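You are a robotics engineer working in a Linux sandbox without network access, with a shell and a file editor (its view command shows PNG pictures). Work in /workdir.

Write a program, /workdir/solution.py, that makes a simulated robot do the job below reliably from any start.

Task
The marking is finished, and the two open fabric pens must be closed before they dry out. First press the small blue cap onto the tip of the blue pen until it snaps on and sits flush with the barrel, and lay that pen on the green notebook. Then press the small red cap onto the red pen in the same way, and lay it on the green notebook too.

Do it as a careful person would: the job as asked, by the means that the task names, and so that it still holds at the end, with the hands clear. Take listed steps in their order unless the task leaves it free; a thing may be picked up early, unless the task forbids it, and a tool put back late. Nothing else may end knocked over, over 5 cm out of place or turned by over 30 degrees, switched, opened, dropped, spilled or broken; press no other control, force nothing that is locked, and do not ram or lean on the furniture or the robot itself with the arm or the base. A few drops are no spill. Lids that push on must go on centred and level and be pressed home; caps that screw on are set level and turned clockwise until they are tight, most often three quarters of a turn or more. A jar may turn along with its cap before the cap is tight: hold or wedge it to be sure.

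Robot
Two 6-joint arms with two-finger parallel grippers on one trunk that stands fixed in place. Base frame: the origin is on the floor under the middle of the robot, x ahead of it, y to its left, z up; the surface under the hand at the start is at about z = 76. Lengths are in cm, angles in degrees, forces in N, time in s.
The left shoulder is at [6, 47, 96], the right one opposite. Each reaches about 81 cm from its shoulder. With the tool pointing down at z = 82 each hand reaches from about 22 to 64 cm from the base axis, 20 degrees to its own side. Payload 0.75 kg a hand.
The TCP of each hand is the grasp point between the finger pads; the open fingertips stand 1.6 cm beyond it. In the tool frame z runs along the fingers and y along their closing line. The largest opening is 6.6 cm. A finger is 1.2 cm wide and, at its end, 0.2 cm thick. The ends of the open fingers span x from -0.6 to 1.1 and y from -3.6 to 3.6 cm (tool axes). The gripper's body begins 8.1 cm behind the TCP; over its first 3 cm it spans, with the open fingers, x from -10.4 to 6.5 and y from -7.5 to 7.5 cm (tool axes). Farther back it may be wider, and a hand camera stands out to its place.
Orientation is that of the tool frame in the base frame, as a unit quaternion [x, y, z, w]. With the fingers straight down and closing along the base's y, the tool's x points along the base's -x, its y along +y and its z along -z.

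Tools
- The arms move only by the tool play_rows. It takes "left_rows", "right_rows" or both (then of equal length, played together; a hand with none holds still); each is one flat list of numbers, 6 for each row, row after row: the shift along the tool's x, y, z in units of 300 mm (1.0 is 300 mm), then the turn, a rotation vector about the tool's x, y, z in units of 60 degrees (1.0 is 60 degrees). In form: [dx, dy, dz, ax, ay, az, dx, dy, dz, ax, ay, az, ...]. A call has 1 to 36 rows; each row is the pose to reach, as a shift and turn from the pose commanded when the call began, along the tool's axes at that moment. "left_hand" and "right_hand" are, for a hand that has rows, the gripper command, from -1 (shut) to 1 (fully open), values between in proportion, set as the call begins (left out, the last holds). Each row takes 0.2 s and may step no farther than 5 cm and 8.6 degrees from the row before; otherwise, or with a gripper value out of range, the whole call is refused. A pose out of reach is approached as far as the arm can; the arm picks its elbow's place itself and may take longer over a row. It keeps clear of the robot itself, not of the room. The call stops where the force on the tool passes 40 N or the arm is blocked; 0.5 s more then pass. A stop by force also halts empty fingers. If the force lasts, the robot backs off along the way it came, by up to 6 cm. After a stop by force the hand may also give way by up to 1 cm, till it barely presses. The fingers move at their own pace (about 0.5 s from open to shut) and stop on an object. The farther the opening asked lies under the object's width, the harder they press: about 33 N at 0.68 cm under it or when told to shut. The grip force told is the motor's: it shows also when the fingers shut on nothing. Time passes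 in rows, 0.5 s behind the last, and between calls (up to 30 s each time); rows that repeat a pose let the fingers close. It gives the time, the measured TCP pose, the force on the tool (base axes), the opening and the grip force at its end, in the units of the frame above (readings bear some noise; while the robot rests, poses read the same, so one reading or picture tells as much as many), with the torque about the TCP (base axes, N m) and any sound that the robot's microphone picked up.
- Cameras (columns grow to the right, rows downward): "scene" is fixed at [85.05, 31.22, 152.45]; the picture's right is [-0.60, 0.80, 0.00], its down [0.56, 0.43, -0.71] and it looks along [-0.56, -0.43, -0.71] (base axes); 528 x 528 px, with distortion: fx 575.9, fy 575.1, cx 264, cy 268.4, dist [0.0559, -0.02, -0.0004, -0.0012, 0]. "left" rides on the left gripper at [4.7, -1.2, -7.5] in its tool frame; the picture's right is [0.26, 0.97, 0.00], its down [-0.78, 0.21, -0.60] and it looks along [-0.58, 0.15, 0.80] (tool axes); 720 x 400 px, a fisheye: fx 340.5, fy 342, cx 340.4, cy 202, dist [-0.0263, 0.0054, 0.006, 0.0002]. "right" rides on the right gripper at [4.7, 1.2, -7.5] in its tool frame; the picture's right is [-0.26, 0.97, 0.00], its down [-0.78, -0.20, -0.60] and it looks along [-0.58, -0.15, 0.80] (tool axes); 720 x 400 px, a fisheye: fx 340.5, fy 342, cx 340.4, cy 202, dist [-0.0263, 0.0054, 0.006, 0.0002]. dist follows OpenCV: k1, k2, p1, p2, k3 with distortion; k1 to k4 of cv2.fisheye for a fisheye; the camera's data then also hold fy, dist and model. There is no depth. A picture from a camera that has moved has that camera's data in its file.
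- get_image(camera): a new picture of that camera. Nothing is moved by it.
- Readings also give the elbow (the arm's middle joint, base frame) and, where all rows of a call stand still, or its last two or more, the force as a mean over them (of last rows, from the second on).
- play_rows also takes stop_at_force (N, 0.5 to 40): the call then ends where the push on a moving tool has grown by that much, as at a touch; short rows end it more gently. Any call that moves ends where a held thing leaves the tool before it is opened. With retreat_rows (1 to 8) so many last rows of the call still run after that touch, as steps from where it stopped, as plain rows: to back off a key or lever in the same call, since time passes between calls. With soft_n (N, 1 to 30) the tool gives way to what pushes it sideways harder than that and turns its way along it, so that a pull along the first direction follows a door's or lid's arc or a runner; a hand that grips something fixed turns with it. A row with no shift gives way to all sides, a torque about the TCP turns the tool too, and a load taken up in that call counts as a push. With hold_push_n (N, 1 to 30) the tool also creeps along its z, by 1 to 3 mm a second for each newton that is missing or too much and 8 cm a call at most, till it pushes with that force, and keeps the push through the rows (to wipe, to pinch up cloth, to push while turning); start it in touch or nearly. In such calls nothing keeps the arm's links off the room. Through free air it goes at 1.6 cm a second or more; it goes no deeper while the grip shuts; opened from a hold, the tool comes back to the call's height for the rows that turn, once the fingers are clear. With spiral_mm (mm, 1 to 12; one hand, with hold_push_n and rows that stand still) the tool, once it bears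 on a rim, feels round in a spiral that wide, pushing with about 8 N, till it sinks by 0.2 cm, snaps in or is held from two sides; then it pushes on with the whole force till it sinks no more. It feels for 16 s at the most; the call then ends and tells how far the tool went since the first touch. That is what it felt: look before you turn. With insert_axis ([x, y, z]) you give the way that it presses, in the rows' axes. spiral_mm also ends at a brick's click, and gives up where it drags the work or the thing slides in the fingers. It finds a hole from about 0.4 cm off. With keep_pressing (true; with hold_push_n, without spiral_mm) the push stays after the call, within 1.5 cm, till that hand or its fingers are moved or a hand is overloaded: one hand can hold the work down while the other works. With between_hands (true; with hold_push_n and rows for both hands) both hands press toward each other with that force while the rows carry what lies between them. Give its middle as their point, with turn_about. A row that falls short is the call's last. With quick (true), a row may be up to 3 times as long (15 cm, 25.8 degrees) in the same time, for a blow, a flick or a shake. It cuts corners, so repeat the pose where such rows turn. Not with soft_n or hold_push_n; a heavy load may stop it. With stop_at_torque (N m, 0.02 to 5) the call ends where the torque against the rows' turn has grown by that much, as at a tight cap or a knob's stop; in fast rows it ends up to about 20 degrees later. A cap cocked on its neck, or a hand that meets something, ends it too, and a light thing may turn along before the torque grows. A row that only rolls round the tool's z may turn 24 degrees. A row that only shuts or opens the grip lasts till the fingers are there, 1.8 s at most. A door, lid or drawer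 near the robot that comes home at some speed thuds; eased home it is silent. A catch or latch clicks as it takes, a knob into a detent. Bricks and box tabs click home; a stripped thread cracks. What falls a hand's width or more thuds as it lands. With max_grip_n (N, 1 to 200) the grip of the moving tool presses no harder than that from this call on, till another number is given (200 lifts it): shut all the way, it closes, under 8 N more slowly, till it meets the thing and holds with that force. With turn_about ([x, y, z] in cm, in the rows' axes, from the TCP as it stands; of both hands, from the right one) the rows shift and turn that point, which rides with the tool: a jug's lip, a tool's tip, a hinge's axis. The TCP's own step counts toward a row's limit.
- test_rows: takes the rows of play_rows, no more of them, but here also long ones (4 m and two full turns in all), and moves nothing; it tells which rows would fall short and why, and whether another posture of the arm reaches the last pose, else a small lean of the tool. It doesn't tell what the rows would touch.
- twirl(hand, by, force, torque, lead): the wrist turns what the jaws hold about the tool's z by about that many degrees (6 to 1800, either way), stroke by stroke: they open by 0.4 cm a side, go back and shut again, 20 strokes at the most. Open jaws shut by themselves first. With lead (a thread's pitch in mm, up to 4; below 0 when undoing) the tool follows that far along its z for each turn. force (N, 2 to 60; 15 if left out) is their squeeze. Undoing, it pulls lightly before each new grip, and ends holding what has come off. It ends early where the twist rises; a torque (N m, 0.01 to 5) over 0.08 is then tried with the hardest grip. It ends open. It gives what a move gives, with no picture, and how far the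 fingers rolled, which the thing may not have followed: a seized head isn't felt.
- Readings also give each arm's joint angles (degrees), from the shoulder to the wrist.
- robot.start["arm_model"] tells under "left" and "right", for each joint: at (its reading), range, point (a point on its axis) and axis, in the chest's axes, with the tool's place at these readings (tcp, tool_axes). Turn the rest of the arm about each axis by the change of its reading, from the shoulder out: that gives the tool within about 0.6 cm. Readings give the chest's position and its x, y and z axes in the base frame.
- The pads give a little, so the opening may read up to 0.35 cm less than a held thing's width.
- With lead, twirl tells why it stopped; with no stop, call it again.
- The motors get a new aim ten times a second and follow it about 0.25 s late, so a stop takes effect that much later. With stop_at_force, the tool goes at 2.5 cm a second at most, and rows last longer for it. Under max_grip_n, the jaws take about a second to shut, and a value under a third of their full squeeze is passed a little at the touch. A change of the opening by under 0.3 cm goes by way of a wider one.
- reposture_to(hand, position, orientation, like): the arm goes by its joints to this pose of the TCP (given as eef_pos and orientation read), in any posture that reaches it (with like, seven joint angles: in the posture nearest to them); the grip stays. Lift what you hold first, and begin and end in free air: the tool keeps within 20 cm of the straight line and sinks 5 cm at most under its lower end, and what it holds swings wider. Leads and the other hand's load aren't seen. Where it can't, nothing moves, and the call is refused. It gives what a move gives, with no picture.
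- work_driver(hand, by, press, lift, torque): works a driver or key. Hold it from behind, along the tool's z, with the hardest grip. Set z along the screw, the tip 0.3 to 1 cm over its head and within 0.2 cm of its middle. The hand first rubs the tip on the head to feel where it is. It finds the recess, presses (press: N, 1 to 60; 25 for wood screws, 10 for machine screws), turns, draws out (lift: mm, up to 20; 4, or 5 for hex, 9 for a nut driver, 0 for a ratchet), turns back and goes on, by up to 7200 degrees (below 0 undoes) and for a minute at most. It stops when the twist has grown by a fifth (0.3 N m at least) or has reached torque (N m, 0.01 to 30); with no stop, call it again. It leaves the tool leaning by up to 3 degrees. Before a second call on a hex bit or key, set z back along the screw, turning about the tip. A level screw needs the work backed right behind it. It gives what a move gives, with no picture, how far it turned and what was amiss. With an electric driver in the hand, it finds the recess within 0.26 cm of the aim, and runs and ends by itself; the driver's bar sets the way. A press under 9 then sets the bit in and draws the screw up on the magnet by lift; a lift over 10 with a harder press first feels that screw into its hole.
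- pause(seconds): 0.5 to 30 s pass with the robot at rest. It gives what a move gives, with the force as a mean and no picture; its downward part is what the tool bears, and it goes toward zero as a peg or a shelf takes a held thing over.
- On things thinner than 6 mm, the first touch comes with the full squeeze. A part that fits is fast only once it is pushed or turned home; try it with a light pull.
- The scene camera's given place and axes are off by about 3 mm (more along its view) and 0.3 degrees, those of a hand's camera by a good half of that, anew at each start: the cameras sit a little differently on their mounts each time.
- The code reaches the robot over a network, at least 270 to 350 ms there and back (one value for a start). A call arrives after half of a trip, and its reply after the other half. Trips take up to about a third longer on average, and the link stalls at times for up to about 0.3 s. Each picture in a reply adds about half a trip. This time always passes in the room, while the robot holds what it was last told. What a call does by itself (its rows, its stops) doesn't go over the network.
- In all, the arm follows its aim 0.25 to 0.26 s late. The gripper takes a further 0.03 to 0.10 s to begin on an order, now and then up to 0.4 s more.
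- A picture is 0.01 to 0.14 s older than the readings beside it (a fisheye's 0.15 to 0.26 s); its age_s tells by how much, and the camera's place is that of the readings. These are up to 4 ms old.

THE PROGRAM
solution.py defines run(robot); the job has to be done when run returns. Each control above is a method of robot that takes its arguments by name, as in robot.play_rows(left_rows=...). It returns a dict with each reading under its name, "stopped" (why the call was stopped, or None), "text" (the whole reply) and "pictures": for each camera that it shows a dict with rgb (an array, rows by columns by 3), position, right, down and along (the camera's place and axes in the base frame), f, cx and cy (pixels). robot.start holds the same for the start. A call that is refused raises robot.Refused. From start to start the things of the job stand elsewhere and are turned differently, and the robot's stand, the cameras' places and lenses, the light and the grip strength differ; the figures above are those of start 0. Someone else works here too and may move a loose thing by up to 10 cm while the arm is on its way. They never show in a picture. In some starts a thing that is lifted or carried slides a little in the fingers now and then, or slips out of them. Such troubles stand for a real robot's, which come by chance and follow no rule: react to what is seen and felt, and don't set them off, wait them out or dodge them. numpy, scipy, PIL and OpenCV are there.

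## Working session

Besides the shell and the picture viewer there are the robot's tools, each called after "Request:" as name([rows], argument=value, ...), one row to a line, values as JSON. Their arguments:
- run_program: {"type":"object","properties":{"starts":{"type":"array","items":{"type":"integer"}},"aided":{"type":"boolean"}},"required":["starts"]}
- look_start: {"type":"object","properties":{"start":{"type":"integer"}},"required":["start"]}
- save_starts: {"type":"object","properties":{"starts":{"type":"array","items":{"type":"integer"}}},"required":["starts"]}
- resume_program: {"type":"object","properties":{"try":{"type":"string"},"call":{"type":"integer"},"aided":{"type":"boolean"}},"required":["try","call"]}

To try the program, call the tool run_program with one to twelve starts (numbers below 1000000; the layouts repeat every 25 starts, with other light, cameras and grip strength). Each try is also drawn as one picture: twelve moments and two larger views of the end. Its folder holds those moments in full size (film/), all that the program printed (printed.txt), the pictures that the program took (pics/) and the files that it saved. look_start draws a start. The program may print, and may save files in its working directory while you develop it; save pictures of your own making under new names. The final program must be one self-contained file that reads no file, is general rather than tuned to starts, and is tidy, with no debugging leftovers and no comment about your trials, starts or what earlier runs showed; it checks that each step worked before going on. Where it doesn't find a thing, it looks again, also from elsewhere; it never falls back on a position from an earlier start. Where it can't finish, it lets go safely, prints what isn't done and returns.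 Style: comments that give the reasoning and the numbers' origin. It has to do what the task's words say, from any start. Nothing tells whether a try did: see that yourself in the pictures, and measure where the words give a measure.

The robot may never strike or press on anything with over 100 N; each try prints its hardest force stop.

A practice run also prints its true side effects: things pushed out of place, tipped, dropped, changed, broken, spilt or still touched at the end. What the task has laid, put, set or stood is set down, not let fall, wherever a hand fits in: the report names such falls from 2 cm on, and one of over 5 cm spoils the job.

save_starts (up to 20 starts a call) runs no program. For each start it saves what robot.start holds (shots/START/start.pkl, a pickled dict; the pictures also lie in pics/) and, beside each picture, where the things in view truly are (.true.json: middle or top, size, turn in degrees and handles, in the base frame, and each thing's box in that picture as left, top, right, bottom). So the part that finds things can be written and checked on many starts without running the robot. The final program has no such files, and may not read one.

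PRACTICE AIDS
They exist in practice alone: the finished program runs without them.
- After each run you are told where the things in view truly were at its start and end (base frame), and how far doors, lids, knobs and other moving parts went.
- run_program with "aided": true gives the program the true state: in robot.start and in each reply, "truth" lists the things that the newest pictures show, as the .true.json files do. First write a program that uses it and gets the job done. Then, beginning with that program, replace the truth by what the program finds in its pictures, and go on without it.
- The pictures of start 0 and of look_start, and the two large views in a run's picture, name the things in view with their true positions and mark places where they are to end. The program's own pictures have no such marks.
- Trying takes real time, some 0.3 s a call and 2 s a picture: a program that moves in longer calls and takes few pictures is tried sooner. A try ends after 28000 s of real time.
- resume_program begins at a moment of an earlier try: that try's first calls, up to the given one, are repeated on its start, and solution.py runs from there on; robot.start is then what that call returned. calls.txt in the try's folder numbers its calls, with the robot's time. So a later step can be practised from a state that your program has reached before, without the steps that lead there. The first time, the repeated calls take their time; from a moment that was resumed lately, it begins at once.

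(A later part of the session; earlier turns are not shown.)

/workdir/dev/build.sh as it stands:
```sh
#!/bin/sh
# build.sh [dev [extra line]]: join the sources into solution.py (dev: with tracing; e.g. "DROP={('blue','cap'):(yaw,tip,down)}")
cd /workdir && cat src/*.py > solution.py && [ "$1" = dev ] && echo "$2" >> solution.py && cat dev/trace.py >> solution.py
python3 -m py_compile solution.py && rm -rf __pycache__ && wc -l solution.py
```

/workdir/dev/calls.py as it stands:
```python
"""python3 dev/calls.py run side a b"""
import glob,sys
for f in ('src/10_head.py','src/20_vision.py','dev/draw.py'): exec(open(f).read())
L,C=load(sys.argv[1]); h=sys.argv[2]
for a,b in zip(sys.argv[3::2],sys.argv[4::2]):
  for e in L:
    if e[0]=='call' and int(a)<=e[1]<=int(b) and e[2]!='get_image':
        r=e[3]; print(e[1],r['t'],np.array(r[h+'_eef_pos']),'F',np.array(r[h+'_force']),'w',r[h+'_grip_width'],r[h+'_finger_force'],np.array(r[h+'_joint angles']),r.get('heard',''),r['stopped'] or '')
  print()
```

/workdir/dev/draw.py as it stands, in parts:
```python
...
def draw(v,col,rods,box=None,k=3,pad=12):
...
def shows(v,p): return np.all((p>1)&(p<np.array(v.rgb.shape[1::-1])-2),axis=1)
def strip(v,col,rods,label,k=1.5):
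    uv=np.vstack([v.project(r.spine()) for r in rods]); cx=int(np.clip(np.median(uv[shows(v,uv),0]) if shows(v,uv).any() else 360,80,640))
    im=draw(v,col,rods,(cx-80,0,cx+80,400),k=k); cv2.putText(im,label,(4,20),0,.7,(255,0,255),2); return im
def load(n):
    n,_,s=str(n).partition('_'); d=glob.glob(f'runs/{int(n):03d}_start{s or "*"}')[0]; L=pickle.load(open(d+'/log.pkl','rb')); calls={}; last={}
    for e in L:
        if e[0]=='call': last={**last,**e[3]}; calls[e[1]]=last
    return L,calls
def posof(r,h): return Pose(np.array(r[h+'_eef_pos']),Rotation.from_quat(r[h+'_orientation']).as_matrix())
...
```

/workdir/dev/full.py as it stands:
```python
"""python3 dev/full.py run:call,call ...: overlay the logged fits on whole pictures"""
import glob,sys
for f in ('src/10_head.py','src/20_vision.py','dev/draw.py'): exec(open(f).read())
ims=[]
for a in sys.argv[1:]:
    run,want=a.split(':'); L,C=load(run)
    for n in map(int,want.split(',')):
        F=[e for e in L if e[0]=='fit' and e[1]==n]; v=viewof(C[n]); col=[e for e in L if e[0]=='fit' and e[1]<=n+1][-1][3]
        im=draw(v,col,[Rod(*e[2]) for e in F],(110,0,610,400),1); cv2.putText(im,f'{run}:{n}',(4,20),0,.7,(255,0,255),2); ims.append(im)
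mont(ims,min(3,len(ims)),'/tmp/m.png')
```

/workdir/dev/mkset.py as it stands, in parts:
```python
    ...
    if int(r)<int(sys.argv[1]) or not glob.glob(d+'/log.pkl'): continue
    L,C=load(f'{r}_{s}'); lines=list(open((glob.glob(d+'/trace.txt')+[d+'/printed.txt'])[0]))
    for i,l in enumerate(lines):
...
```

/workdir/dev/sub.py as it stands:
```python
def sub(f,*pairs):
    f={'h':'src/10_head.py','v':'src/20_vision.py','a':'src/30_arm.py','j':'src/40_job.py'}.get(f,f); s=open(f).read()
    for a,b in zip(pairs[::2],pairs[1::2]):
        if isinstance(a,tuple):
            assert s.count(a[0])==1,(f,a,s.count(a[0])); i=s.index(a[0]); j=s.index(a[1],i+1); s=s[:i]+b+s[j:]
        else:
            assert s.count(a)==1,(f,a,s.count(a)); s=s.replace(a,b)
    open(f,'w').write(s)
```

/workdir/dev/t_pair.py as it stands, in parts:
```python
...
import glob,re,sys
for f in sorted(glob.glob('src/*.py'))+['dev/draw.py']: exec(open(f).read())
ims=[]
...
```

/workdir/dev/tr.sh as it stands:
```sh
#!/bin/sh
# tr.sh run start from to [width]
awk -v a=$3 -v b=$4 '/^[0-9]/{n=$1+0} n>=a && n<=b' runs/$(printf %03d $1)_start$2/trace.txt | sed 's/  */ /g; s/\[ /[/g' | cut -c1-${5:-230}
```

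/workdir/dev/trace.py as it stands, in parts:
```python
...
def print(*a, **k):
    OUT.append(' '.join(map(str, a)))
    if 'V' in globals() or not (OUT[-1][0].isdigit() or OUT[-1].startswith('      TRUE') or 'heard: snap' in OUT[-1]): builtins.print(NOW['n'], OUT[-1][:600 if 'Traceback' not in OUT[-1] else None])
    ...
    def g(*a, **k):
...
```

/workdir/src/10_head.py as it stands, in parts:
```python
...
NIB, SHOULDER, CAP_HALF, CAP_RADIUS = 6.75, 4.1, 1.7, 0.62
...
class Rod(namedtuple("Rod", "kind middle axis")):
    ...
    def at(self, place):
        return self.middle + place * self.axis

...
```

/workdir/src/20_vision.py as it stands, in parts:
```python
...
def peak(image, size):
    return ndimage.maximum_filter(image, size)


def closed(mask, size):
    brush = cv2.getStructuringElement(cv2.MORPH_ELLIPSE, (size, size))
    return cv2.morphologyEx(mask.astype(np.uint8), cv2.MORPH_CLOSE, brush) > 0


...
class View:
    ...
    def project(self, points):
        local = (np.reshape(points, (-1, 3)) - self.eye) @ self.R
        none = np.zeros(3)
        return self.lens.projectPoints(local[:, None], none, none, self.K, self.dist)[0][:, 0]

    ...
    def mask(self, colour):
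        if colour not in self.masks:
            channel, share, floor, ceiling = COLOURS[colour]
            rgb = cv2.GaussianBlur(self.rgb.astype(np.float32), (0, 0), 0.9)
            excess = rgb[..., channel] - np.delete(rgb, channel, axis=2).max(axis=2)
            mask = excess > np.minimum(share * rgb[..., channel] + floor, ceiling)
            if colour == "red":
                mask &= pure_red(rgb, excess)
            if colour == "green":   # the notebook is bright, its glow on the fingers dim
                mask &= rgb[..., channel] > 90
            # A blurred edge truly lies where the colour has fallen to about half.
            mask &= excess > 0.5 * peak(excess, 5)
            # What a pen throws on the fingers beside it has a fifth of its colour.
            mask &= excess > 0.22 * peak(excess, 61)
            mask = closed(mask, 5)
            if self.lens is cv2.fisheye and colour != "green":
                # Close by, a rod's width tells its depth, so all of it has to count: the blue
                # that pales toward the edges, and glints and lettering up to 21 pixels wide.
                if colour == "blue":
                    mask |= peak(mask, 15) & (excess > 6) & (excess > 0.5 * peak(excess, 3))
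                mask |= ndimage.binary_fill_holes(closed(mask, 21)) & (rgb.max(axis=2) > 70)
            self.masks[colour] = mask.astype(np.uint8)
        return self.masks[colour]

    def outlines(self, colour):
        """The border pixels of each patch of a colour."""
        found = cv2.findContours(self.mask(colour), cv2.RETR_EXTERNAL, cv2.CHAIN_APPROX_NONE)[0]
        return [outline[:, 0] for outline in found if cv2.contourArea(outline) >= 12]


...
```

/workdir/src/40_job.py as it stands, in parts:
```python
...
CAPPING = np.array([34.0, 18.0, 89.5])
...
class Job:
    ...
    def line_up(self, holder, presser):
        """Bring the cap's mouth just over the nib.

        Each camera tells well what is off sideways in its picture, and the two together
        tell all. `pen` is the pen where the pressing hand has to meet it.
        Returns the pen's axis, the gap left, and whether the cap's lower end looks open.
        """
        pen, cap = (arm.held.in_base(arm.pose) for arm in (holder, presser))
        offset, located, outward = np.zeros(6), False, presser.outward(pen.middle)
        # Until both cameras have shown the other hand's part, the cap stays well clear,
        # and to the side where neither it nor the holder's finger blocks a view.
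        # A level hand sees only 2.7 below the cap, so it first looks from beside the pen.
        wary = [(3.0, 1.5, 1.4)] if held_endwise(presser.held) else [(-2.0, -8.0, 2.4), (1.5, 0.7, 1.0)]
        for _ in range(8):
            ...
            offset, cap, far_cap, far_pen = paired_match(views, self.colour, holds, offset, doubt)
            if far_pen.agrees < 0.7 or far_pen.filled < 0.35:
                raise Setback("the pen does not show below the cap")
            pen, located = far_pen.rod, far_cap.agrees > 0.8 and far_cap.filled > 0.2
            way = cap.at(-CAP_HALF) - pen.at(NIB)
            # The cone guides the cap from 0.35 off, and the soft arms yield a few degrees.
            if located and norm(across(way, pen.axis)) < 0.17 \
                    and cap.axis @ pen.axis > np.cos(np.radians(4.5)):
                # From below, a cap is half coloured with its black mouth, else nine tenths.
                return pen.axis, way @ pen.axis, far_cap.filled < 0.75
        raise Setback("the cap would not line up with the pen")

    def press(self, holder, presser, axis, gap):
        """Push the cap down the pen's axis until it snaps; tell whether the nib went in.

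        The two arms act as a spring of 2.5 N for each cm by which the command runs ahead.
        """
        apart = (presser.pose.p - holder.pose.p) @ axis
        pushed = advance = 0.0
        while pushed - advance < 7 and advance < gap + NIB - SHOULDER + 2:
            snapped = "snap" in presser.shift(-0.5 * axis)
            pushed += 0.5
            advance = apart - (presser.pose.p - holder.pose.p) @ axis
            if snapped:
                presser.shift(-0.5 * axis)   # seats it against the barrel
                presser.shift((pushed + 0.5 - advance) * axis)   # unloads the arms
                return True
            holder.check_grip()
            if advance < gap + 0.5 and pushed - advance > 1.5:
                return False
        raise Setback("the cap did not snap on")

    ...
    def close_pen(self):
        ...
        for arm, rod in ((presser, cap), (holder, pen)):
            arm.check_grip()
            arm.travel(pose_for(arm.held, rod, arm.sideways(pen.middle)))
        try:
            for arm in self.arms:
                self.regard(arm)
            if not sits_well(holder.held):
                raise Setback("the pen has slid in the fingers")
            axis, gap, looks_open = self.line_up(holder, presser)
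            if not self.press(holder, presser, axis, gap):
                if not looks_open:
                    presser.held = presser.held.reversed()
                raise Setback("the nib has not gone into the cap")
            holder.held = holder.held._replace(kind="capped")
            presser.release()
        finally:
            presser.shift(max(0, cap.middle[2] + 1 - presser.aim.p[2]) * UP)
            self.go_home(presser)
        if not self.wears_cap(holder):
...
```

```bash
cd /workdir && python3 - <<'E'
exec(open('dev/sub.py').read())
sub('v','''                if colour == "blue":
                    mask |= peak(mask, 15) & (excess > 6) & (excess > 0.5 * peak(excess, 3))
                mask |= ndimage.binary_fill_holes(closed(mask, 21)) & (rgb.max(axis=2) > 70)
''','''                bright = rgb.max(axis=2) > 70
                if colour == "blue":
                    mask |= bright & peak(mask, 15) & (excess > np.maximum(6, peak(excess, 3) / 2))
                mask |= bright & ndimage.binary_fill_holes(closed(mask, 21))
''')
E
python3 dev/t_pair.py 12_8 12_13 12_10:35,43 11_2:33,37 2>&1 | cut -c1-150 | sed 's/WAS.*//; s/  */ /g'
cat > /tmp/p.py <<'E'
import glob,re,sys
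for f in sorted(glob.glob('src/*.py'))+['dev/draw.py']: exec(open(f).read())
for d in sorted(glob.glob('runs/01[012]*')):
    if not glob.glob(d+'/trace.txt'): continue
    run=d[5:].replace('start',''); L,C=load(run)
    for l in open(d+'/trace.txt'):
        if 'paired' in l: a=int(l.split()[0])
        if ' press ' in l:
            w=l.split(); b=int(w[0]); h,p=w[3:5]; ax=np.array(re.search(r'\[([^]]*)\] (\S+)',l).group(1).split(),float); gap=float(re.search(r'\] (\S+)',l).group(1))
            A=np.array([(posof(C[n],p).p-posof(C[n],h).p)@ax for n in range(a,b+1)]); adv=A[0]-A[1:]
            print(run,gap,'FAIL' if 'RAISED' in l else '',' '.join(f'{x-gap:.1f}/{.5*(i+1)-x:.1f}' for i,x in enumerate(adv[:-2] if 'RAISED' not in l else adv)))
E
python3 /tmp/p.py
```

```text
12_8 38 1.3s [-1.43 0.49 -0.08 -0.14 0.07] 0.96 0.36 0.97 0.78 [2.74 0.18] gap 1.89/2.05 [10.4 -4.1] piv -2 
12_8 43 1.0s [-1.53 0.69 0.21 -0.15 0.07] 0.98 0.49 1.00 0.83 [-0.16 -0.11] gap 0.33/-0.12 [0.2 1.1] piv -2 
12_8 47 1.0s [-1.49 0.6 0.18 -0.14 0.07] 0.98 0.51 1.00 0.89 [0.13 0.03] gap 0.78/0.36 [-0.8 -0.9] piv -1 
12_13 38 1.3s [ 0.21 0.64 -0.9 -0.02 -0.02] 0.97 0.45 0.97 0.91 [0.85 0.35] gap 3.46/3.20 [ 1.8 -0.1] piv 0 
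12_13 44 1.0s [ 0.03 0.64 -0.98 -0.02 -0. ] 0.99 0.51 1.00 0.92 [0.14 0.14] gap 1.06/0.66 [1.6 2.3] piv -3 
12_13 48 1.0s [ 0.01 0.72 -0.97 -0.02 -0. ] 0.99 0.51 1.00 0.91 [0.08 0.01] gap 1.06/0.76 [-0.1 0.4] piv -1 
12_10 35 1.3s [-1.32 -1.14 -0.09 -0.07 0.05] 0.98 0.52 0.93 0.95 [2.56 1.37] gap 2.71/2.30 [ 9.1 -5.3] piv -4 
12_10 39 1.0s [-1.44 -1.29 0.55 -0.02 0.07] 1.00 0.75 1.00 0.94 [0.2 0.05] gap 0.11/0.07 [-2.8 -4.5] piv -1 
12_10 43 1.1s [-1.49 -1.33 0.69 -0.02 0.07] 1.00 0.76 1.00 0.92 [0.02 0.01] gap 0.62/0.41 [-2.1 0. ] piv -2 
11_2 33 1.2s [ 1.53 0.86 -0.34 0. 0.07] 0.97 0.38 0.97 0.91 [-0.65 0.21] gap 3.84/3.38 [ 1.2 -3.1] piv -2 
11_2 37 1.0s [ 1.53 0.96 0.03 -0. 0.08] 0.98 0.64 1.00 0.92 [0.04 0.06] gap 0.54/0.36 [0.3 0.2] piv -2 
010_3 0.49 FAIL -0.2/0.2 0.3/0.2 0.8/0.3 1.2/0.3 1.6/0.4 2.0/0.5 2.4/0.6 3.0/0.6 3.0/1.0 3.7/0.8 4.1/0.9 4.5/1.0 4.7/1.3
010_3 0.72 FAIL -0.4/0.2 0.1/0.2 0.6/0.2 1.0/0.3 1.4/0.4 1.8/0.5 2.2/0.6 2.7/0.6 2.9/0.9 3.5/0.8 3.9/0.9 4.5/0.7 4.8/1.0
010_3 0.33 FAIL 0.0/0.2 0.4/0.3 0.8/0.4 1.1/0.5 1.6/0.6 2.0/0.7 2.4/0.8 2.8/0.9 3.2/1.0 3.7/0.9 4.0/1.2 4.0/1.7 4.0/2.2 4.0/2.7 4.0/3.2 5.1/2.6
010_3 0.63 FAIL -0.2/0.0 0.3/0.0 0.8/0.1 1.1/0.3 1.5/0.4 2.0/0.4 2.4/0.5 2.8/0.6 3.3/0.6 3.7/0.6 4.1/0.7 4.5/0.9 4.8/1.0
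010_3 0.57 FAIL -0.1/0.0 0.4/0.0 0.8/0.2 1.2/0.2 1.6/0.3 2.0/0.5 2.3/0.6 2.8/0.7 3.1/0.9 3.6/0.8 3.7/1.3 3.6/1.8 3.7/2.3 3.7/2.8 3.7/3.2 3.7/3.8 3.7/4.2 3.7/4.7 3.7/5.2 3.7/5.7 3.7/6.2 3.7/6.7 3.8/7.2
010_3 0.79 FAIL -0.4/0.1 0.1/0.1 0.6/0.1 1.0/0.2 1.5/0.2 1.9/0.3 2.3/0.4 2.7/0.5 2.9/0.8 3.5/0.7 3.9/0.8 4.3/0.9 4.7/1.0
010_4 1.11  -0.4/-0.2 0.1/-0.2 0.5/-0.1 0.9/-0.1 1.4/-0.0 1.9/0.0 2.0/0.4 2.0/0.9 2.1/1.3
010_4 0.74  -0.4/0.2 -0.1/0.4 0.3/0.5 0.8/0.5 1.1/0.7 1.5/0.7 2.0/0.8 2.1/1.1 2.1/1.6 2.2/2.1 2.2/2.6 2.2/3.0
010_6 0.61  -0.2/0.1 0.3/0.0 0.9/0.0 1.3/0.1 1.7/0.2 2.2/0.2 2.4/0.5 2.4/1.0 2.4/1.4 2.5/1.9 2.6/2.3
010_6 0.82  -0.2/-0.1 0.4/-0.2 0.7/-0.1 1.2/-0.1 1.7/-0.1 2.1/0.1 2.5/0.2 2.6/0.6 2.6/1.1 2.6/1.5
010_7 0.75  -0.4/0.1 -0.1/0.3 0.4/0.3 0.9/0.4 1.1/0.7 1.7/0.5 2.2/0.5 2.3/0.9 2.4/1.4 2.4/1.9 2.5/2.3
010_7 0.97  -0.7/0.2 -0.3/0.3 0.1/0.4 0.6/0.4 1.0/0.5 1.6/0.5 2.0/0.5 2.3/0.8 2.3/1.2 2.3/1.7 2.3/2.2 2.4/2.6
011_10 1.25 FAIL -0.8/0.0 -0.8/0.6 -0.8/1.0 -0.8/1.5
011_10 1.0 FAIL -1.0/0.5 -1.0/1.0 -1.0/1.5 -1.0/2.0
011_10 1.39 FAIL -1.1/0.2 -1.1/0.7 -1.0/1.2 -1.0/1.7
011_10 0.97 FAIL -1.0/0.5 -1.0/1.0 -1.0/1.5 -1.0/2.0
011_10 1.37 FAIL -1.1/0.3 -1.2/0.8 -1.2/1.3 -1.2/1.8
011_10 1.26 FAIL -1.3/0.5 -1.3/1.0 -1.3/1.5
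011_10 1.68 FAIL -1.4/0.2 -1.4/0.7 -1.4/1.2 -1.4/1.7
011_10 1.13 FAIL -1.1/0.5 -1.1/1.0 -1.1/1.5 -1.1/2.0
011_2 0.84  -0.2/-0.1 0.4/-0.2 0.9/-0.3 1.4/-0.3 1.9/-0.3 2.3/-0.1 2.3/0.4 2.3/0.8 2.3/1.3 2.4/1.8
011_2 1.26  -0.8/0.0 -0.2/-0.1 0.2/0.0 0.8/-0.0 1.3/-0.0 1.8/-0.1 2.0/0.3 2.0/0.7 2.0/1.2 2.0/1.7 2.1/2.1
011_3 1.09  -0.4/-0.2 -0.0/-0.1 0.6/-0.2 0.9/-0.0 1.3/0.1 1.9/0.0 2.1/0.3 2.0/0.9 2.1/1.3 2.2/1.8
011_3 1.13  -0.6/-0.1 0.2/-0.3 0.6/-0.2 1.1/-0.2 1.5/-0.2 2.0/-0.2 2.2/0.2 2.2/0.7 2.2/1.2 2.3/1.6
011_8 1.12  -0.7/0.1 -0.3/0.2 0.1/0.3 0.5/0.4 0.9/0.5 1.3/0.5 1.7/0.7 1.8/1.1 1.8/1.6 1.8/2.1 1.8/2.6 1.9/3.0
011_9 1.05  -0.6/0.0 -0.1/0.1 0.3/0.2 0.7/0.2 1.2/0.2 1.5/0.5 1.9/0.5 2.0/0.9 2.0/1.4 2.1/1.9 2.2/2.3
011_9 1.23  -0.8/0.0 -0.2/-0.1 0.2/0.1 0.8/-0.0 1.2/0.1 1.8/0.0 2.0/0.2 2.1/0.7 2.1/1.2 2.1/1.7 2.2/2.1
012_10 1.16  -0.6/-0.1 -0.1/-0.1 0.3/-0.0 1.0/-0.2 1.4/-0.1 1.9/-0.0 1.9/0.4 2.0/0.9 2.0/1.3 2.1/1.7
012_10 1.19 FAIL -0.8/0.1 -0.3/0.1 -0.3/0.6 -0.3/1.1 -0.3/1.6
012_10 1.36 FAIL -1.0/0.1 -0.5/0.1 -0.4/0.5 -0.4/1.0 -0.4/1.5 -0.3/2.0
012_10 1.04 FAIL -0.6/0.0 -0.3/0.3 -0.3/0.8 -0.3/1.2 -0.3/1.7
012_10 1.35 FAIL -1.0/0.1 -0.5/0.1 -0.3/0.5 -0.3/1.0 -0.3/1.5 -0.3/1.9
012_10 1.12 FAIL -0.6/-0.1 -0.4/0.3 -0.4/0.8 -0.4/1.2 -0.3/1.7
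012_11 1.21  -0.7/-0.0 -0.2/0.0 0.2/0.1 0.5/0.3 1.2/0.1 1.6/0.2 1.8/0.5 1.8/0.9 2.0/1.3 2.0/1.8 2.1/2.2 2.1/2.7
012_13 1.42  -1.0/0.0 -0.5/0.1 0.0/0.1 0.5/0.1 0.9/0.2 1.3/0.3 1.5/0.6 1.9/0.7 1.9/1.2 1.9/1.7 2.0/2.1 2.0/2.6
012_14 1.03  -0.4/-0.1 0.1/-0.2 0.6/-0.2 1.2/-0.3 1.8/-0.3 1.9/0.1 2.0/0.5 2.0/0.9 2.1/1.4 2.1/1.8 2.1/2.3 2.1/2.9 2.1/3.3 2.1/3.8 2.2/4.3 2.2/4.8 2.2/5.2 2.2/5.7
012_8 1.15  -0.8/0.2 -0.4/0.2 0.1/0.3 0.5/0.4 0.8/0.6 1.2/0.7 1.4/0.9 1.7/1.1 1.8/1.5 1.8/2.0 1.8/2.5 1.9/3.0 2.0/3.4
```

View /tmp/m.png

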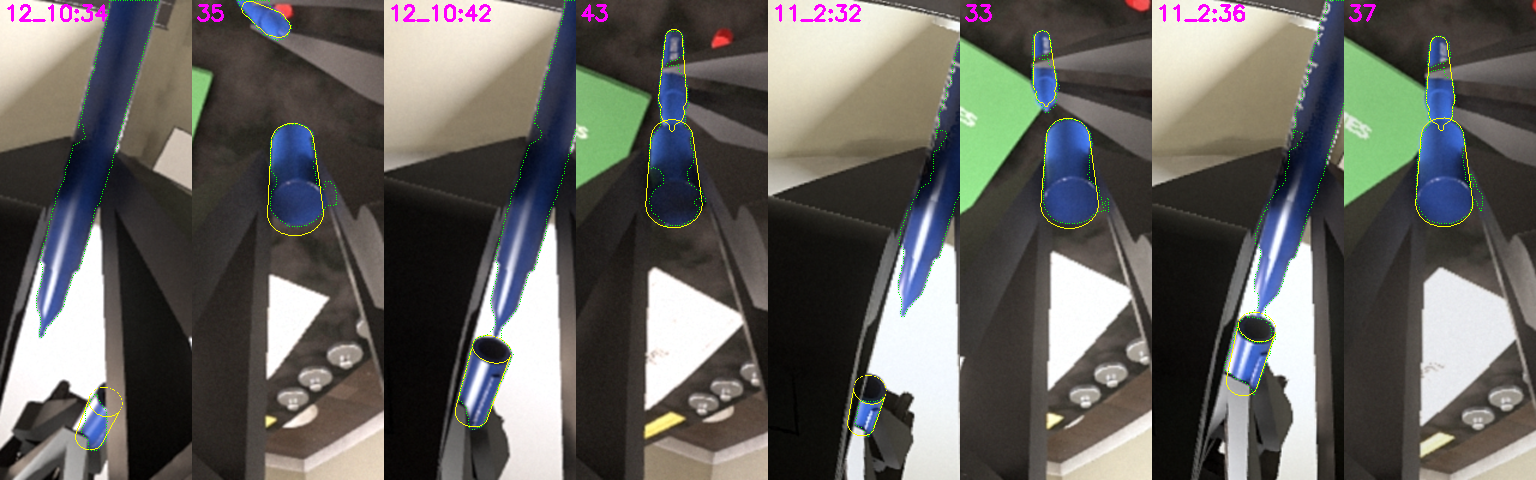

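```bash
cd /workdir && python3 - <<'E'
exec(open('dev/sub.py').read())
sub('v','''    def outlines(self, colour):''','''    def shows(self, colour, point):
        """Whether the picture has a colour at a point in space."""
        return ndimage.map_coordinates(self.mask(colour), self.project(point).T[::-1], order=0)[0] > 0

    def outlines(self, colour):''')
sub('j','''                # From below, a cap is half coloured with its black mouth, else nine tenths.
                return pen.axis, way @ pen.axis, far_cap.filled < 0.75
''','''                return pen.axis, way @ pen.axis, views[0].shows(self.colour, far_cap.rod.at(-CAP_HALF))
''',"whether the cap's lower end looks open.","whether the cap's lower end looks closed.",
'axis, gap, looks_open =','axis, gap, upside_down =','if not looks_open:','if upside_down:',
'while pushed - advance < 7 and','while pushed - advance < 11 and','if advance < gap + 0.5 and','if advance < gap + 1 and',
'''by which the command runs ahead.
''','''by which the command runs ahead.
        Friction alone takes up to 1 cm of that, and the snap comes between 1.5 and 6.
''')
E
dev/build.sh dev; (timeout 550 python3 dev/mock.py 0 3:3 | tail -20) & (timeout 550 python3 dev/mock.py 5 1:1 | tail -20); wait
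```

```text
1314 solution.py
===== 5
FELL ('blue', 'pen') 1.4645183781229747
FELL ('red', 'pen') 1.496657806220938
Both pens are capped and lie on the notebook.
OK t 311 calls 143 pics 50 [3.1, 3.5]
===== 1:1
FELL ('blue', 'pen') 1.5074578124859102
EVENT slide 81 left ('red', 'pen') [ 33.99 -17.98  89.43] [-0.    0.01  1.  ]
EVENT drop 97 left ('red', 'pen') [32.21  3.11 76.55] [-0.89  0.46  0.  ]
Trying again: the left hand has lost what it held.
FELL ('red', 'pen') 1.0825950606143664
Both pens are capped and lie on the notebook.
OK t 262 calls 131 pics 43 [3.4, 3.5]
===== 0
FELL ('blue', 'pen') 1.4558538265107472
FELL ('red', 'pen') 1.4939972966364792
Both pens are capped and lie on the notebook.
OK t 251 calls 123 pics 42 [3.5, 3.5]
===== 3:3
EVENT drop 18 right ('blue', 'cap') [ 34.73 -13.81  76.55] [-0.91  0.41  0.  ]
Trying again: the right hand has lost what it held.
EVENT slide 32 right ('blue', 'cap') [ 36.98  -0.03 109.45] [0.02 0.03 1.  ]
FELL ('blue', 'pen') 1.4652351722161683
FELL ('red', 'pen') 1.5142891191372172
Both pens are capped and lie on the notebook.
OK t 279 calls 136 pics 46 [3.5, 3.4]
```

Request:
run_program(starts=[8,10,11,12,13,14,15,16,17,5], aided=true)

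```text
start 8: the program ran to its end; ended at 329 s after 208 calls; force stops 0; side effects: none; picture: runs/013_start8/film.png
truly, at the start (base frame, cm): blue fabric pen middle [41.3, 13.7, 76.5], turned -3.0 degrees; notebook middle [50.0, -15.3, 76.7], turned -92.0 degrees; red fabric pen middle [33.3, 13.7, 76.5], turned -3.0 degrees; pen cap middle [31.0, -7.0, 77.7], turned -90.0 degrees; pen cap middle [37.0, -7.0, 77.7], turned -90.0 degrees; pattern weight middle [59.0, 23.5, 77.5], turned -90.0 degrees; pocket welt piece middle [67.0, -12.0, 76.1], its own corners [[58.0, -7.0, 76.0], [58.0, -17.0, 76.0], [76.0, -17.0, 76.1], [76.0, -7.0, 76.0]], 100% lying open; pattern weight middle [66.5, 23.7, 77.5], turned -70.0 degrees
truly, at the end (base frame, cm): blue fabric pen middle [51.6, -18.7, 77.9], turned -80.0 degrees; notebook middle [50.0, -15.2, 76.7], turned -92.0 degrees; red fabric pen middle [51.8, -15.5, 77.9], turned -79.0 degrees; pen cap middle [57.2, -17.6, 78.0], turned -81.0 degrees; pen cap middle [57.5, -14.4, 78.0], turned -80.0 degrees; pattern weight middle [66.5, 23.7, 77.5], turned -70.0 degrees
206 Both pens are capped and lie on the notebook.

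start 10: the program ran to its end; ended at 177 s after 114 calls; force stops 0; side effects: blue pen/cap tipped; blue pen/cap on the floor; picture: runs/013_start10/film.png
truly, at the start (base frame, cm): blue fabric pen middle [46.3, 8.7, 76.5], turned -3.0 degrees; notebook middle [55.6, -20.6, 76.7], turned 98.0 degrees; red fabric pen middle [38.3, 8.7, 76.5], turned -3.0 degrees; pen cap middle [42.0, -12.0, 77.7], turned -90.0 degrees; pen cap middle [36.0, -12.0, 77.7], turned -90.0 degrees; pattern weight middle [64.0, 18.5, 77.5], turned -90.0 degrees; pattern weight middle [71.5, 18.7, 77.5], turned -70.0 degrees; pocket welt piece middle [72.0, -17.0, 76.1], its own corners [[63.0, -12.0, 76.0], [63.0, -22.0, 76.0], [81.0, -22.0, 76.1], [81.0, -12.0, 76.0]], 100% lying open
truly, at the end (base frame, cm): blue fabric pen middle [45.6, 9.4, 76.5], turned 0.0 degrees; notebook middle [55.6, -20.6, 76.7], turned 98.0 degrees; red fabric pen middle [38.3, 8.7, 76.5], turned -3.0 degrees; pen cap middle [36.0, -12.0, 77.7], turned -90.0 degrees; pattern weight middle [64.0, 18.5, 77.5], turned -90.0 degrees
truly, parts that move: fill flap turns from 0 (shut) to 120 (open) degrees: -0 at the start, -0 to -0 on the way, -0 at the end; heat dial turns from 0 (shut) to 270 (open) degrees: 0 at the start, 0 to 0 on the way, 0 at the end; spray button slides from 0 (shut) to 5 (open) mm: -0 at the start, -0 to -0 on the way, -0 at the end; steam slider slides from 0 (shut) to 10 (open) mm: -0 at the start, -0 to -0 on the way, -0 at the end; steam shot button slides from 0 (shut) to 5 (open) mm: -0 at the start, -0 to -0 on the way, -0 at the end
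29    !! 29 ['heard: thud, thud']
29 Trying again: the right hand missed the cap.
33 Trying again: the blue cap is not where it was seen.
92 Giving up: the blue cap is nowhere in sight. Not done: cap the blue pen; lay the blue pen on the notebook; cap the red pen; lay the red pen on the notebook; see that the blue pen still lies there.

start 11: the program ran to its end; ended at 327 s after 200 calls; force stops 0; side effects: none; picture: runs/013_start11/film.png
truly, at the start (base frame, cm): blue fabric pen middle [46.3, 18.7, 76.5], turned -3.0 degrees; notebook middle [43.8, -18.8, 76.6], turned 21.0 degrees; red fabric pen middle [38.3, 18.7, 76.5], turned -3.0 degrees; pen cap middle [36.0, -2.0, 77.7], turned -90.0 degrees; pen cap middle [42.0, -2.0, 77.7], turned -90.0 degrees; pattern weight middle [64.0, 28.5, 77.5], turned -90.0 degrees
truly, at the end (base frame, cm): blue fabric pen middle [46.5, -19.2, 77.9], turned 40.0 degrees; notebook middle [43.8, -18.8, 76.6], turned 21.0 degrees; red fabric pen middle [42.4, -20.6, 77.9], turned 41.0 degrees; pen cap middle [38.6, -16.2, 77.9], turned 41.0 degrees; pen cap middle [42.7, -14.9, 77.9], turned 40.0 degrees; pattern weight middle [64.0, 28.5, 77.5], turned -90.0 degrees
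198 Both pens are capped and lie on the notebook.

start 12: the program ran to its end; ended at 354 s after 222 calls; force stops 0; side effects: none; picture: runs/013_start12/film.png
truly, at the start (base frame, cm): blue fabric pen middle [41.3, 8.7, 76.5], turned -3.0 degrees; notebook middle [50.1, -18.0, 76.6], turned 0.0 degrees; red fabric pen middle [33.3, 8.7, 76.5], turned -3.0 degrees; pen cap middle [37.0, -12.0, 77.7], turned -90.0 degrees; pen cap middle [31.0, -12.0, 77.7], turned -90.0 degrees; pattern weight middle [59.0, 18.5, 77.5], turned -90.0 degrees; pocket welt piece middle [67.0, -17.0, 76.1], its own corners [[58.0, -12.0, 76.0], [58.0, -22.0, 76.0], [76.0, -22.0, 76.1], [76.0, -12.0, 76.0]], 100% lying open; pattern weight middle [66.5, 18.7, 77.5], turned -70.0 degrees
truly, at the end (base frame, cm): blue fabric pen middle [51.8, -19.2, 77.9], turned 11.0 degrees; notebook middle [50.1, -18.0, 76.6], turned 1.0 degrees; red fabric pen middle [47.8, -18.9, 77.9], turned 13.0 degrees; pen cap middle [46.2, -13.3, 77.9], turned 15.0 degrees; pen cap middle [50.2, -13.6, 77.9], turned 15.0 degrees; pattern weight middle [59.0, 18.5, 77.5], turned -90.0 degrees; pattern weight middle [66.5, 18.7, 77.5], turned -70.0 degrees; pocket welt piece middle [67.0, -17.0, 76.1], its own corners [[58.0, -12.0, 76.0], [58.0, -22.0, 76.0], [76.0, -22.0, 76.1], [76.0, -12.0, 76.0]], 100% lying open
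220 Both pens are capped and lie on the notebook.

start 13: the program ran to its end; ended at 323 s after 205 calls; force stops 0; side effects: none; picture: runs/013_start13/film.png
truly, at the start (base frame, cm): blue fabric pen middle [41.3, 3.7, 76.5], turned -3.0 degrees; notebook middle [48.5, -19.1, 76.6], turned 4.0 degrees; red fabric pen middle [33.3, 3.7, 76.5], turned -3.0 degrees; pen cap middle [37.0, -17.0, 77.7], turned -90.0 degrees; pen cap middle [31.0, -17.0, 77.7], turned -90.0 degrees; pattern weight middle [59.0, 13.5, 77.5], turned -90.0 degrees; pattern weight middle [66.5, 13.7, 77.5], turned -70.0 degrees; pocket welt piece middle [67.0, -22.0, 76.1], its own corners [[58.0, -17.0, 76.0], [58.0, -27.0, 76.0], [76.0, -27.0, 76.1], [76.0, -17.0, 76.0]], 100% lying open
truly, at the end (base frame, cm): blue fabric pen middle [50.4, -20.0, 77.9], turned 19.0 degrees; notebook middle [48.5, -19.1, 76.6], turned 4.0 degrees; red fabric pen middle [45.9, -19.9, 77.9], turned 15.0 degrees; pen cap middle [44.0, -14.5, 77.9], turned 18.0 degrees; pen cap middle [48.5, -14.6, 77.9], turned 19.0 degrees; pattern weight middle [59.0, 13.5, 77.5], turned -90.0 degrees; pocket welt piece middle [67.0, -22.0, 76.1], its own corners [[58.0, -17.0, 76.0], [58.0, -27.0, 76.0], [76.0, -27.0, 76.1], [76.0, -17.0, 76.0]], 100% lying open
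203 Both pens are capped and lie on the notebook.

start 14: the program ran to its end; ended at 537 s after 347 calls; force stops 0; side effects: none; picture: runs/013_start14/film.png
truly, at the start (base frame, cm): blue fabric pen middle [41.3, 13.7, 76.5], turned -3.0 degrees; notebook middle [50.1, -14.4, 76.7], turned 94.0 degrees; red fabric pen middle [33.3, 13.7, 76.5], turned -3.0 degrees; pen cap middle [31.0, -7.0, 77.7], turned -90.0 degrees; pen cap middle [37.0, -7.0, 77.7], turned -90.0 degrees; pattern weight middle [59.0, 23.5, 77.5], turned -90.0 degrees
truly, at the end (base frame, cm): blue fabric pen middle [49.7, -17.6, 77.9], turned -75.0 degrees; notebook middle [50.0, -14.5, 76.7], turned 94.0 degrees; red fabric pen middle [49.7, -13.6, 77.9], turned -74.0 degrees; pen cap middle [55.2, -16.0, 78.0], turned -77.0 degrees; pen cap middle [55.3, -12.1, 78.0], turned -75.0 degrees; pattern weight middle [59.0, 23.5, 77.5], turned -90.0 degrees; pattern weight middle [66.5, 23.7, 77.5], turned -70.0 degrees
72 Trying again: the cap did not snap on.
149 Trying again: the pen does not show below the cap.
345 Both pens are capped and lie on the notebook.

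start 15: the program ran to its end; ended at 302 s after 194 calls; force stops 0; side effects: none; picture: runs/013_start15/film.png
truly, at the start (base frame, cm): blue fabric pen middle [46.3, 8.7, 76.5], turned -3.0 degrees; notebook middle [55.3, -20.8, 76.7], turned -83.0 degrees; red fabric pen middle [38.3, 8.7, 76.5], turned -3.0 degrees; pen cap middle [42.0, -12.0, 77.7], turned -90.0 degrees; pen cap middle [36.0, -12.0, 77.7], turned -90.0 degrees; pocket welt piece middle [72.0, -17.0, 76.1], its own corners [[63.0, -12.0, 76.0], [63.0, -22.0, 76.0], [81.0, -22.0, 76.1], [81.0, -12.0, 76.0]], 100% lying open; pattern weight middle [64.0, 18.5, 77.5], turned -90.0 degrees
truly, at the end (base frame, cm): blue fabric pen middle [54.9, -23.3, 77.9], turned -66.0 degrees; notebook middle [55.2, -20.8, 76.7], turned -82.0 degrees; red fabric pen middle [54.8, -19.1, 77.9], turned -66.0 degrees; pen cap middle [60.2, -20.8, 78.0], turned -66.0 degrees; pen cap middle [60.0, -16.7, 78.0], turned -67.0 degrees; pattern weight middle [64.0, 18.5, 77.5], turned -90.0 degrees
192 Both pens are capped and lie on the notebook.

start 16: the program ran to its end; ended at 366 s after 239 calls; force stops 0; side effects: none; picture: runs/013_start16/film.png
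truly, at the start (base frame, cm): blue fabric pen middle [41.3, 13.7, 76.5], turned -3.0 degrees; notebook middle [51.4, -15.4, 76.7], turned -77.0 degrees; red fabric pen middle [33.3, 13.7, 76.5], turned -3.0 degrees; pen cap middle [31.0, -7.0, 77.7], turned -90.0 degrees; pen cap middle [37.0, -7.0, 77.7], turned -90.0 degrees; pattern weight middle [59.0, 23.5, 77.5], turned -90.0 degrees; pattern weight middle [66.5, 23.7, 77.5], turned -70.0 degrees; pocket welt piece middle [67.0, -12.0, 76.1], its own corners [[58.0, -7.0, 76.0], [58.0, -17.0, 76.0], [76.0, -17.0, 76.1], [76.0, -7.0, 76.0]], 100% lying open
truly, at the end (base frame, cm): blue fabric pen middle [51.1, -18.7, 77.9], turned -62.0 degrees; notebook middle [51.3, -15.5, 76.7], turned -76.0 degrees; red fabric pen middle [33.5, 14.5, 76.6], turned -178.0 degrees; pen cap middle [33.0, 20.3, 76.7], turned 18.0 degrees; pen cap middle [56.2, -15.9, 78.0], turned -65.0 degrees; pattern weight middle [59.0, 23.5, 77.5], turned -90.0 degrees; pattern weight middle [66.5, 23.7, 77.5], turned -70.0 degrees
truly, parts that move: spray button slides from 0 (shut) to 5 (open) mm: -0 at the start, -0 to -0 on the way, -0 at the end; steam slider slides from 0 (shut) to 10 (open) mm: -0 at the start, -0 to -0 on the way, -0 at the end; fill flap turns from 0 (shut) to 120 (open) degrees: -0 at the start, -0 to -0 on the way, -0 at the end; heat dial turns from 0 (shut) to 270 (open) degrees: 0 at the start, 0 to 0 on the way, 0 at the end; steam shot button slides from 0 (shut) to 5 (open) mm: -0 at the start, -0 to -0 on the way, -0 at the end; self clean button slides from 0 (shut) to 2 (open) mm: -0 at the start, -0 to -0 on the way, -0 at the end
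162 Trying again: the cap has not stayed on the pen.
221 Giving up: the red cap is nowhere in sight. Not done: cap the red pen; lay the red pen on the notebook; see that the blue pen still lies there.

start 17: the program ran to its end; ended at 343 s after 209 calls; force stops 0; side effects: none; picture: runs/013_start17/film.png
truly, at the start (base frame, cm): blue fabric pen middle [41.3, 13.7, 76.5], turned -3.0 degrees; notebook middle [49.0, -18.2, 76.7], turned -90.0 degrees; red fabric pen middle [33.3, 13.7, 76.5], turned -3.0 degrees; pattern weight middle [59.0, 23.5, 77.5], turned -90.0 degrees; pen cap middle [31.0, -7.0, 77.7], turned -90.0 degrees; pen cap middle [37.0, -7.0, 77.7], turned -90.0 degrees; pattern weight middle [66.5, 23.7, 77.5], turned -70.0 degrees; pattern weight middle [74.0, 23.3, 77.5], turned -50.0 degrees; pattern weight middle [81.5, 23.6, 77.5], turned -30.0 degrees; pocket welt piece middle [67.0, -12.0, 76.1], its own corners [[58.0, -7.0, 76.0], [58.0, -17.0, 76.0], [76.0, -17.0, 76.1], [76.0, -7.0, 76.0]], 100% lying open
truly, at the end (base frame, cm): blue fabric pen middle [48.3, -20.8, 77.9], turned -77.0 degrees; notebook middle [49.1, -18.2, 76.6], turned -90.0 degrees; red fabric pen middle [48.7, -17.2, 77.9], turned -77.0 degrees; pen cap middle [53.9, -19.4, 77.9], turned -78.0 degrees; pen cap middle [54.3, -15.8, 77.9], turned -77.0 degrees; pattern weight middle [66.5, 23.7, 77.5], turned -70.0 degrees
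207 Both pens are capped and lie on the notebook.

start 5: the program ran to its end; ended at 528 s after 318 calls; force stops 0; side effects: none; picture: runs/013_start5/film.png
truly, at the start (base frame, cm): blue fabric pen middle [74.2, -40.7, 76.5], turned -48.0 degrees; notebook middle [63.6, -68.2, 76.7], turned -128.0 degrees; red fabric pen middle [68.6, -35.0, 76.5], turned -48.0 degrees; pen cap middle [52.3, -48.1, 77.7], turned -135.0 degrees; pen cap middle [56.6, -52.3, 77.7], turned -135.0 degrees
truly, at the end (base frame, cm): blue fabric pen middle [61.7, -68.7, 77.9], turned -140.0 degrees; notebook middle [63.6, -68.2, 76.7], turned -128.0 degrees; red fabric pen middle [63.9, -65.9, 77.9], turned -142.0 degrees
6 Trying again: the blue pen is not before the right hand.
21 Trying again: the right hand missed the pen.
36    !! 36 ['heard: thud']
36 Trying again: the right hand has lost what it held.
51    !! 51 ['heard: thud']
51 Trying again: the right hand has lost what it held.
53    !! 53 ['stopped in row 1 (right hand): the held thing left the tool; the commanded pose is now the measured one']
53 Trying again: stopped in row 1 (right hand): the held thing left the tool; the commanded pose is now the measured one.
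86    !! 86 ["right hand out of reach, approached as far as the arm can: row 13 (row 13: the arm can't take that pose from this posture; short by 1.0 cm and 4.0 degrees)"]
86 Trying again: the right arm cannot reach that far.
154    !! 154 ["right hand out of reach, approached as far as the arm can: row 11 (row 11: the arm can't take that pose from this posture; short by 1.0 cm and 2.0 degrees)"]
154 Trying again: the right arm cannot reach that far.
271    !! 271 ["right hand out of reach, approached as far as the arm can: row 12 (row 12: the arm can't take that pose from this posture; short by 1.1 cm and 4.0 degrees)"]
272 Trying again: the right arm cannot reach that far.
315 Both pens are capped and lie on the notebook.
```

```bash
cd /workdir; dev/tr.sh 13 10 17 34 240; python3 dev/calls.py 13_10 right 20 31 | cut -c1-170; python3 dev/full.py 13_10:$(awk '/resting_rods|sight/ && $1>=19 && $1<=28 {printf "%s,",$1}' runs/013_start10/trace.txt | sed 's/,$//')
```

```text
18 27s held_match view18 pen[2.09 0. 0.26][-1. 0. 0.04] -> [pen[2.17 -0.05 0.29][-1. -0. 0.05] a0.99 f0.97 c73.2, False] gain 0.6
 TRUE [('blue fa', [42.3, 14.4, 81.9], 70.0, 91)]
22 38s resting_rods view22 blue cap [42.59 -11.41 76.53] 14 -> [cap[42.34 -13.15 77.99][0.01 0.03 1. ]] 
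 TRUE [('blue fa', [42.3, 14.4, 82.0], 69.0, 91)]
24 44s resting_rods view24 blue cap [42.34 -13.15 77.99] 14 -> [cap[41.54 -12.99 78.06][-0. 0.02 1. ]] 
25 47s settle right P[41.72 -12.8 82.16]z[0. 0. -1.]x[-0.72 -0.69 0. ] -> None at [41.99 -12.61 82.09] lead [-0.27 -0.19 -0.63]
 TRUE [('blue fa', [42.3, 14.4, 82.1], 68.0, 91)]
26 47s sight right cap[41.54 -12.99 78.06][-0. 0.02 1. ] 0.60 0.30 -> [cap[41.64 -12.95 78.2 ][-0.02 0.03 1. ], True] a1.00 f0.99
27 50s settle right P[41.81 -12.76 79.8 ]z[0. 0. -1.]x[-0.72 -0.69 0. ] -> None at [41.72 -12.83 79.7 ] lead [-0.18 -0.12 -0.54]
 !! 29 ['heard: thud, thud']
29 53s grip right cap[41.64 -12.95 78.2 ][-0.02 0.03 1. ] RAISED Setback('the right hand missed the cap')
Trying again: the right hand missed the cap.
 TRUE [('blue fa', [42.3, 14.5, 82.2], 66.0, 91)]
30 53s held_match view30 pen[2.09 0. 0.26][-1. 0. 0.04] -> [pen[2.23 -0.01 0.34][-1. -0. 0.05] a1.00 f0.93 c59.1, False] gain 1.5
 TRUE [('blue fa', [42.4, 14.5, 82.2], 64.0, 91)]
33 57s resting_rods view33 blue cap [41.54 -12.99 78.06] 14 -> [] 
Trying again: the blue cap is not where it was seen.
34 57s resting_rods view34 blue cap [42.59 -11.41 76.53] 65 -> [] 
 TRUE [('blue fa', [29.1, 30.5, 96.7], 39.0, 89)]
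20 37.5 [ 44.88 -13.13  85.27] F [-13.9 -13.3   1.6] w 6.6 0.0 [  41.2   39.     0.    71.2   -0.5   70.1 -107.8]  
21 38.5 [ 44.91 -13.08  85.27] F [-11.2 -12.3   2.2] w 6.6 0.1 [  41.3   39.1    0.    71.    -0.5   70.1 -107.9]  
23 43.7 [ 41.63 -14.2   83.59] F [14.2 12.6 -4.5] w 6.6 0.1 [42.8 35.3  0.  81.4 -0.5 65.  -0.2]  
25 46.7 [ 41.99 -12.61  82.09] F [2.5 3.5 5.2] w 4.0 0.1 [43.9 37.7  0.  80.1 -0.5 61.7  0.3]  
27 49.7 [ 41.72 -12.83  79.7 ] F [-2.1 -0.9  4.3] w 4.0 0.0 [43.9 39.7  0.  81.7 -0.5 58.4  0.4]  
28 51.6 [ 41.78 -12.84  79.63] F [-3.4 -3.   3.9] w 0.0 19.9 [43.8 39.7  0.  81.7 -0.5 58.2  0.4]  
29 53.2 [ 41.77 -12.86  79.61] F [-3.4 -2.4  3.7] w 3.0 0.0 [43.8 39.8  0.  81.7 -0.5 58.2  0.4] thud, thud 
31 55.6 [ 41.16 -13.38  83.26] F [-1.2  0.3 -8.8] w 3.0 0.1 [43.9 36.4  0.  80.1 -0.4 65.8  0.3]  
```

View /tmp/m.png

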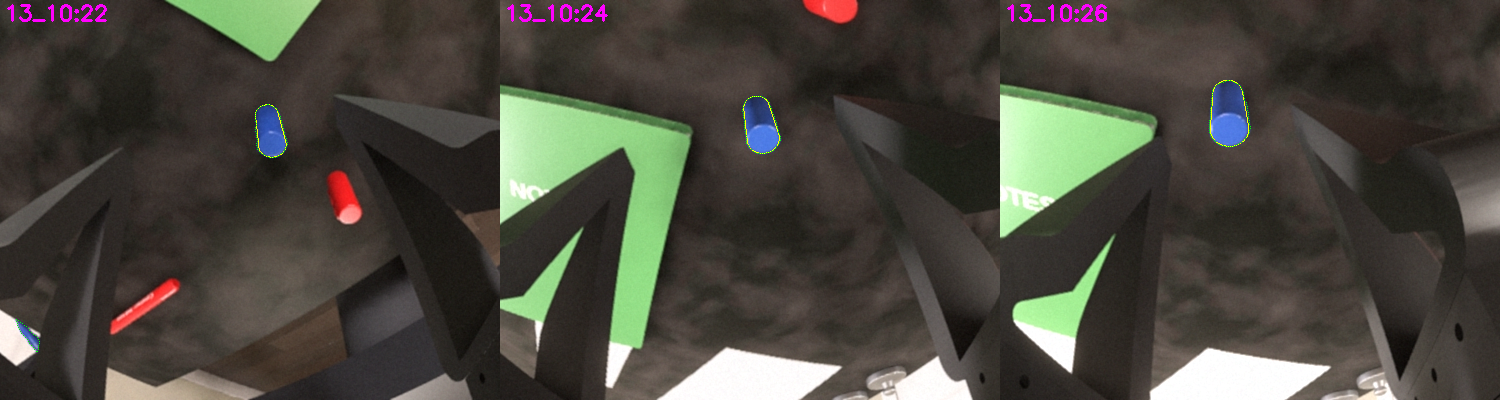

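```bash
cd /workdir && cat > /tmp/c.py <<'E'
import glob,re,sys
for f in sorted(glob.glob('src/*.py'))+['dev/draw.py']: exec(open(f).read())
rows=[];ims=[]
for d in sorted(glob.glob('runs/01[0-9]*')):
    if not glob.glob(d+'/trace.txt'): continue
    run=d[5:].replace('start',''); g=None
    for l in open(d+'/trace.txt'):
        l=re.sub(r'\[ +','[',re.sub(' +',' ',l.strip()))
        if ' sight ' in l: s=l.split('->')[1]
        if ' grip ' in l and 'held cap[' in l: g=l.split(' held ')[1]; n=l.split()[0]
        if g and 'held_match' in l and ' cap[' in l: rows.append((g.split(' w')[1],run,l.split()[0],g,l.split('->')[1][:48],s[:30])); g=None
for r in sorted(rows): print(*r)
E
python3 /tmp/c.py
```

```text
Traceback (most recent call last):
  File "/tmp/c.py", line 9, in <module>
    if ' sight ' in l: s=l.split('->')[1]
                         ~~~~~~~~~~~~~^^^
IndexError: list index out of range
```

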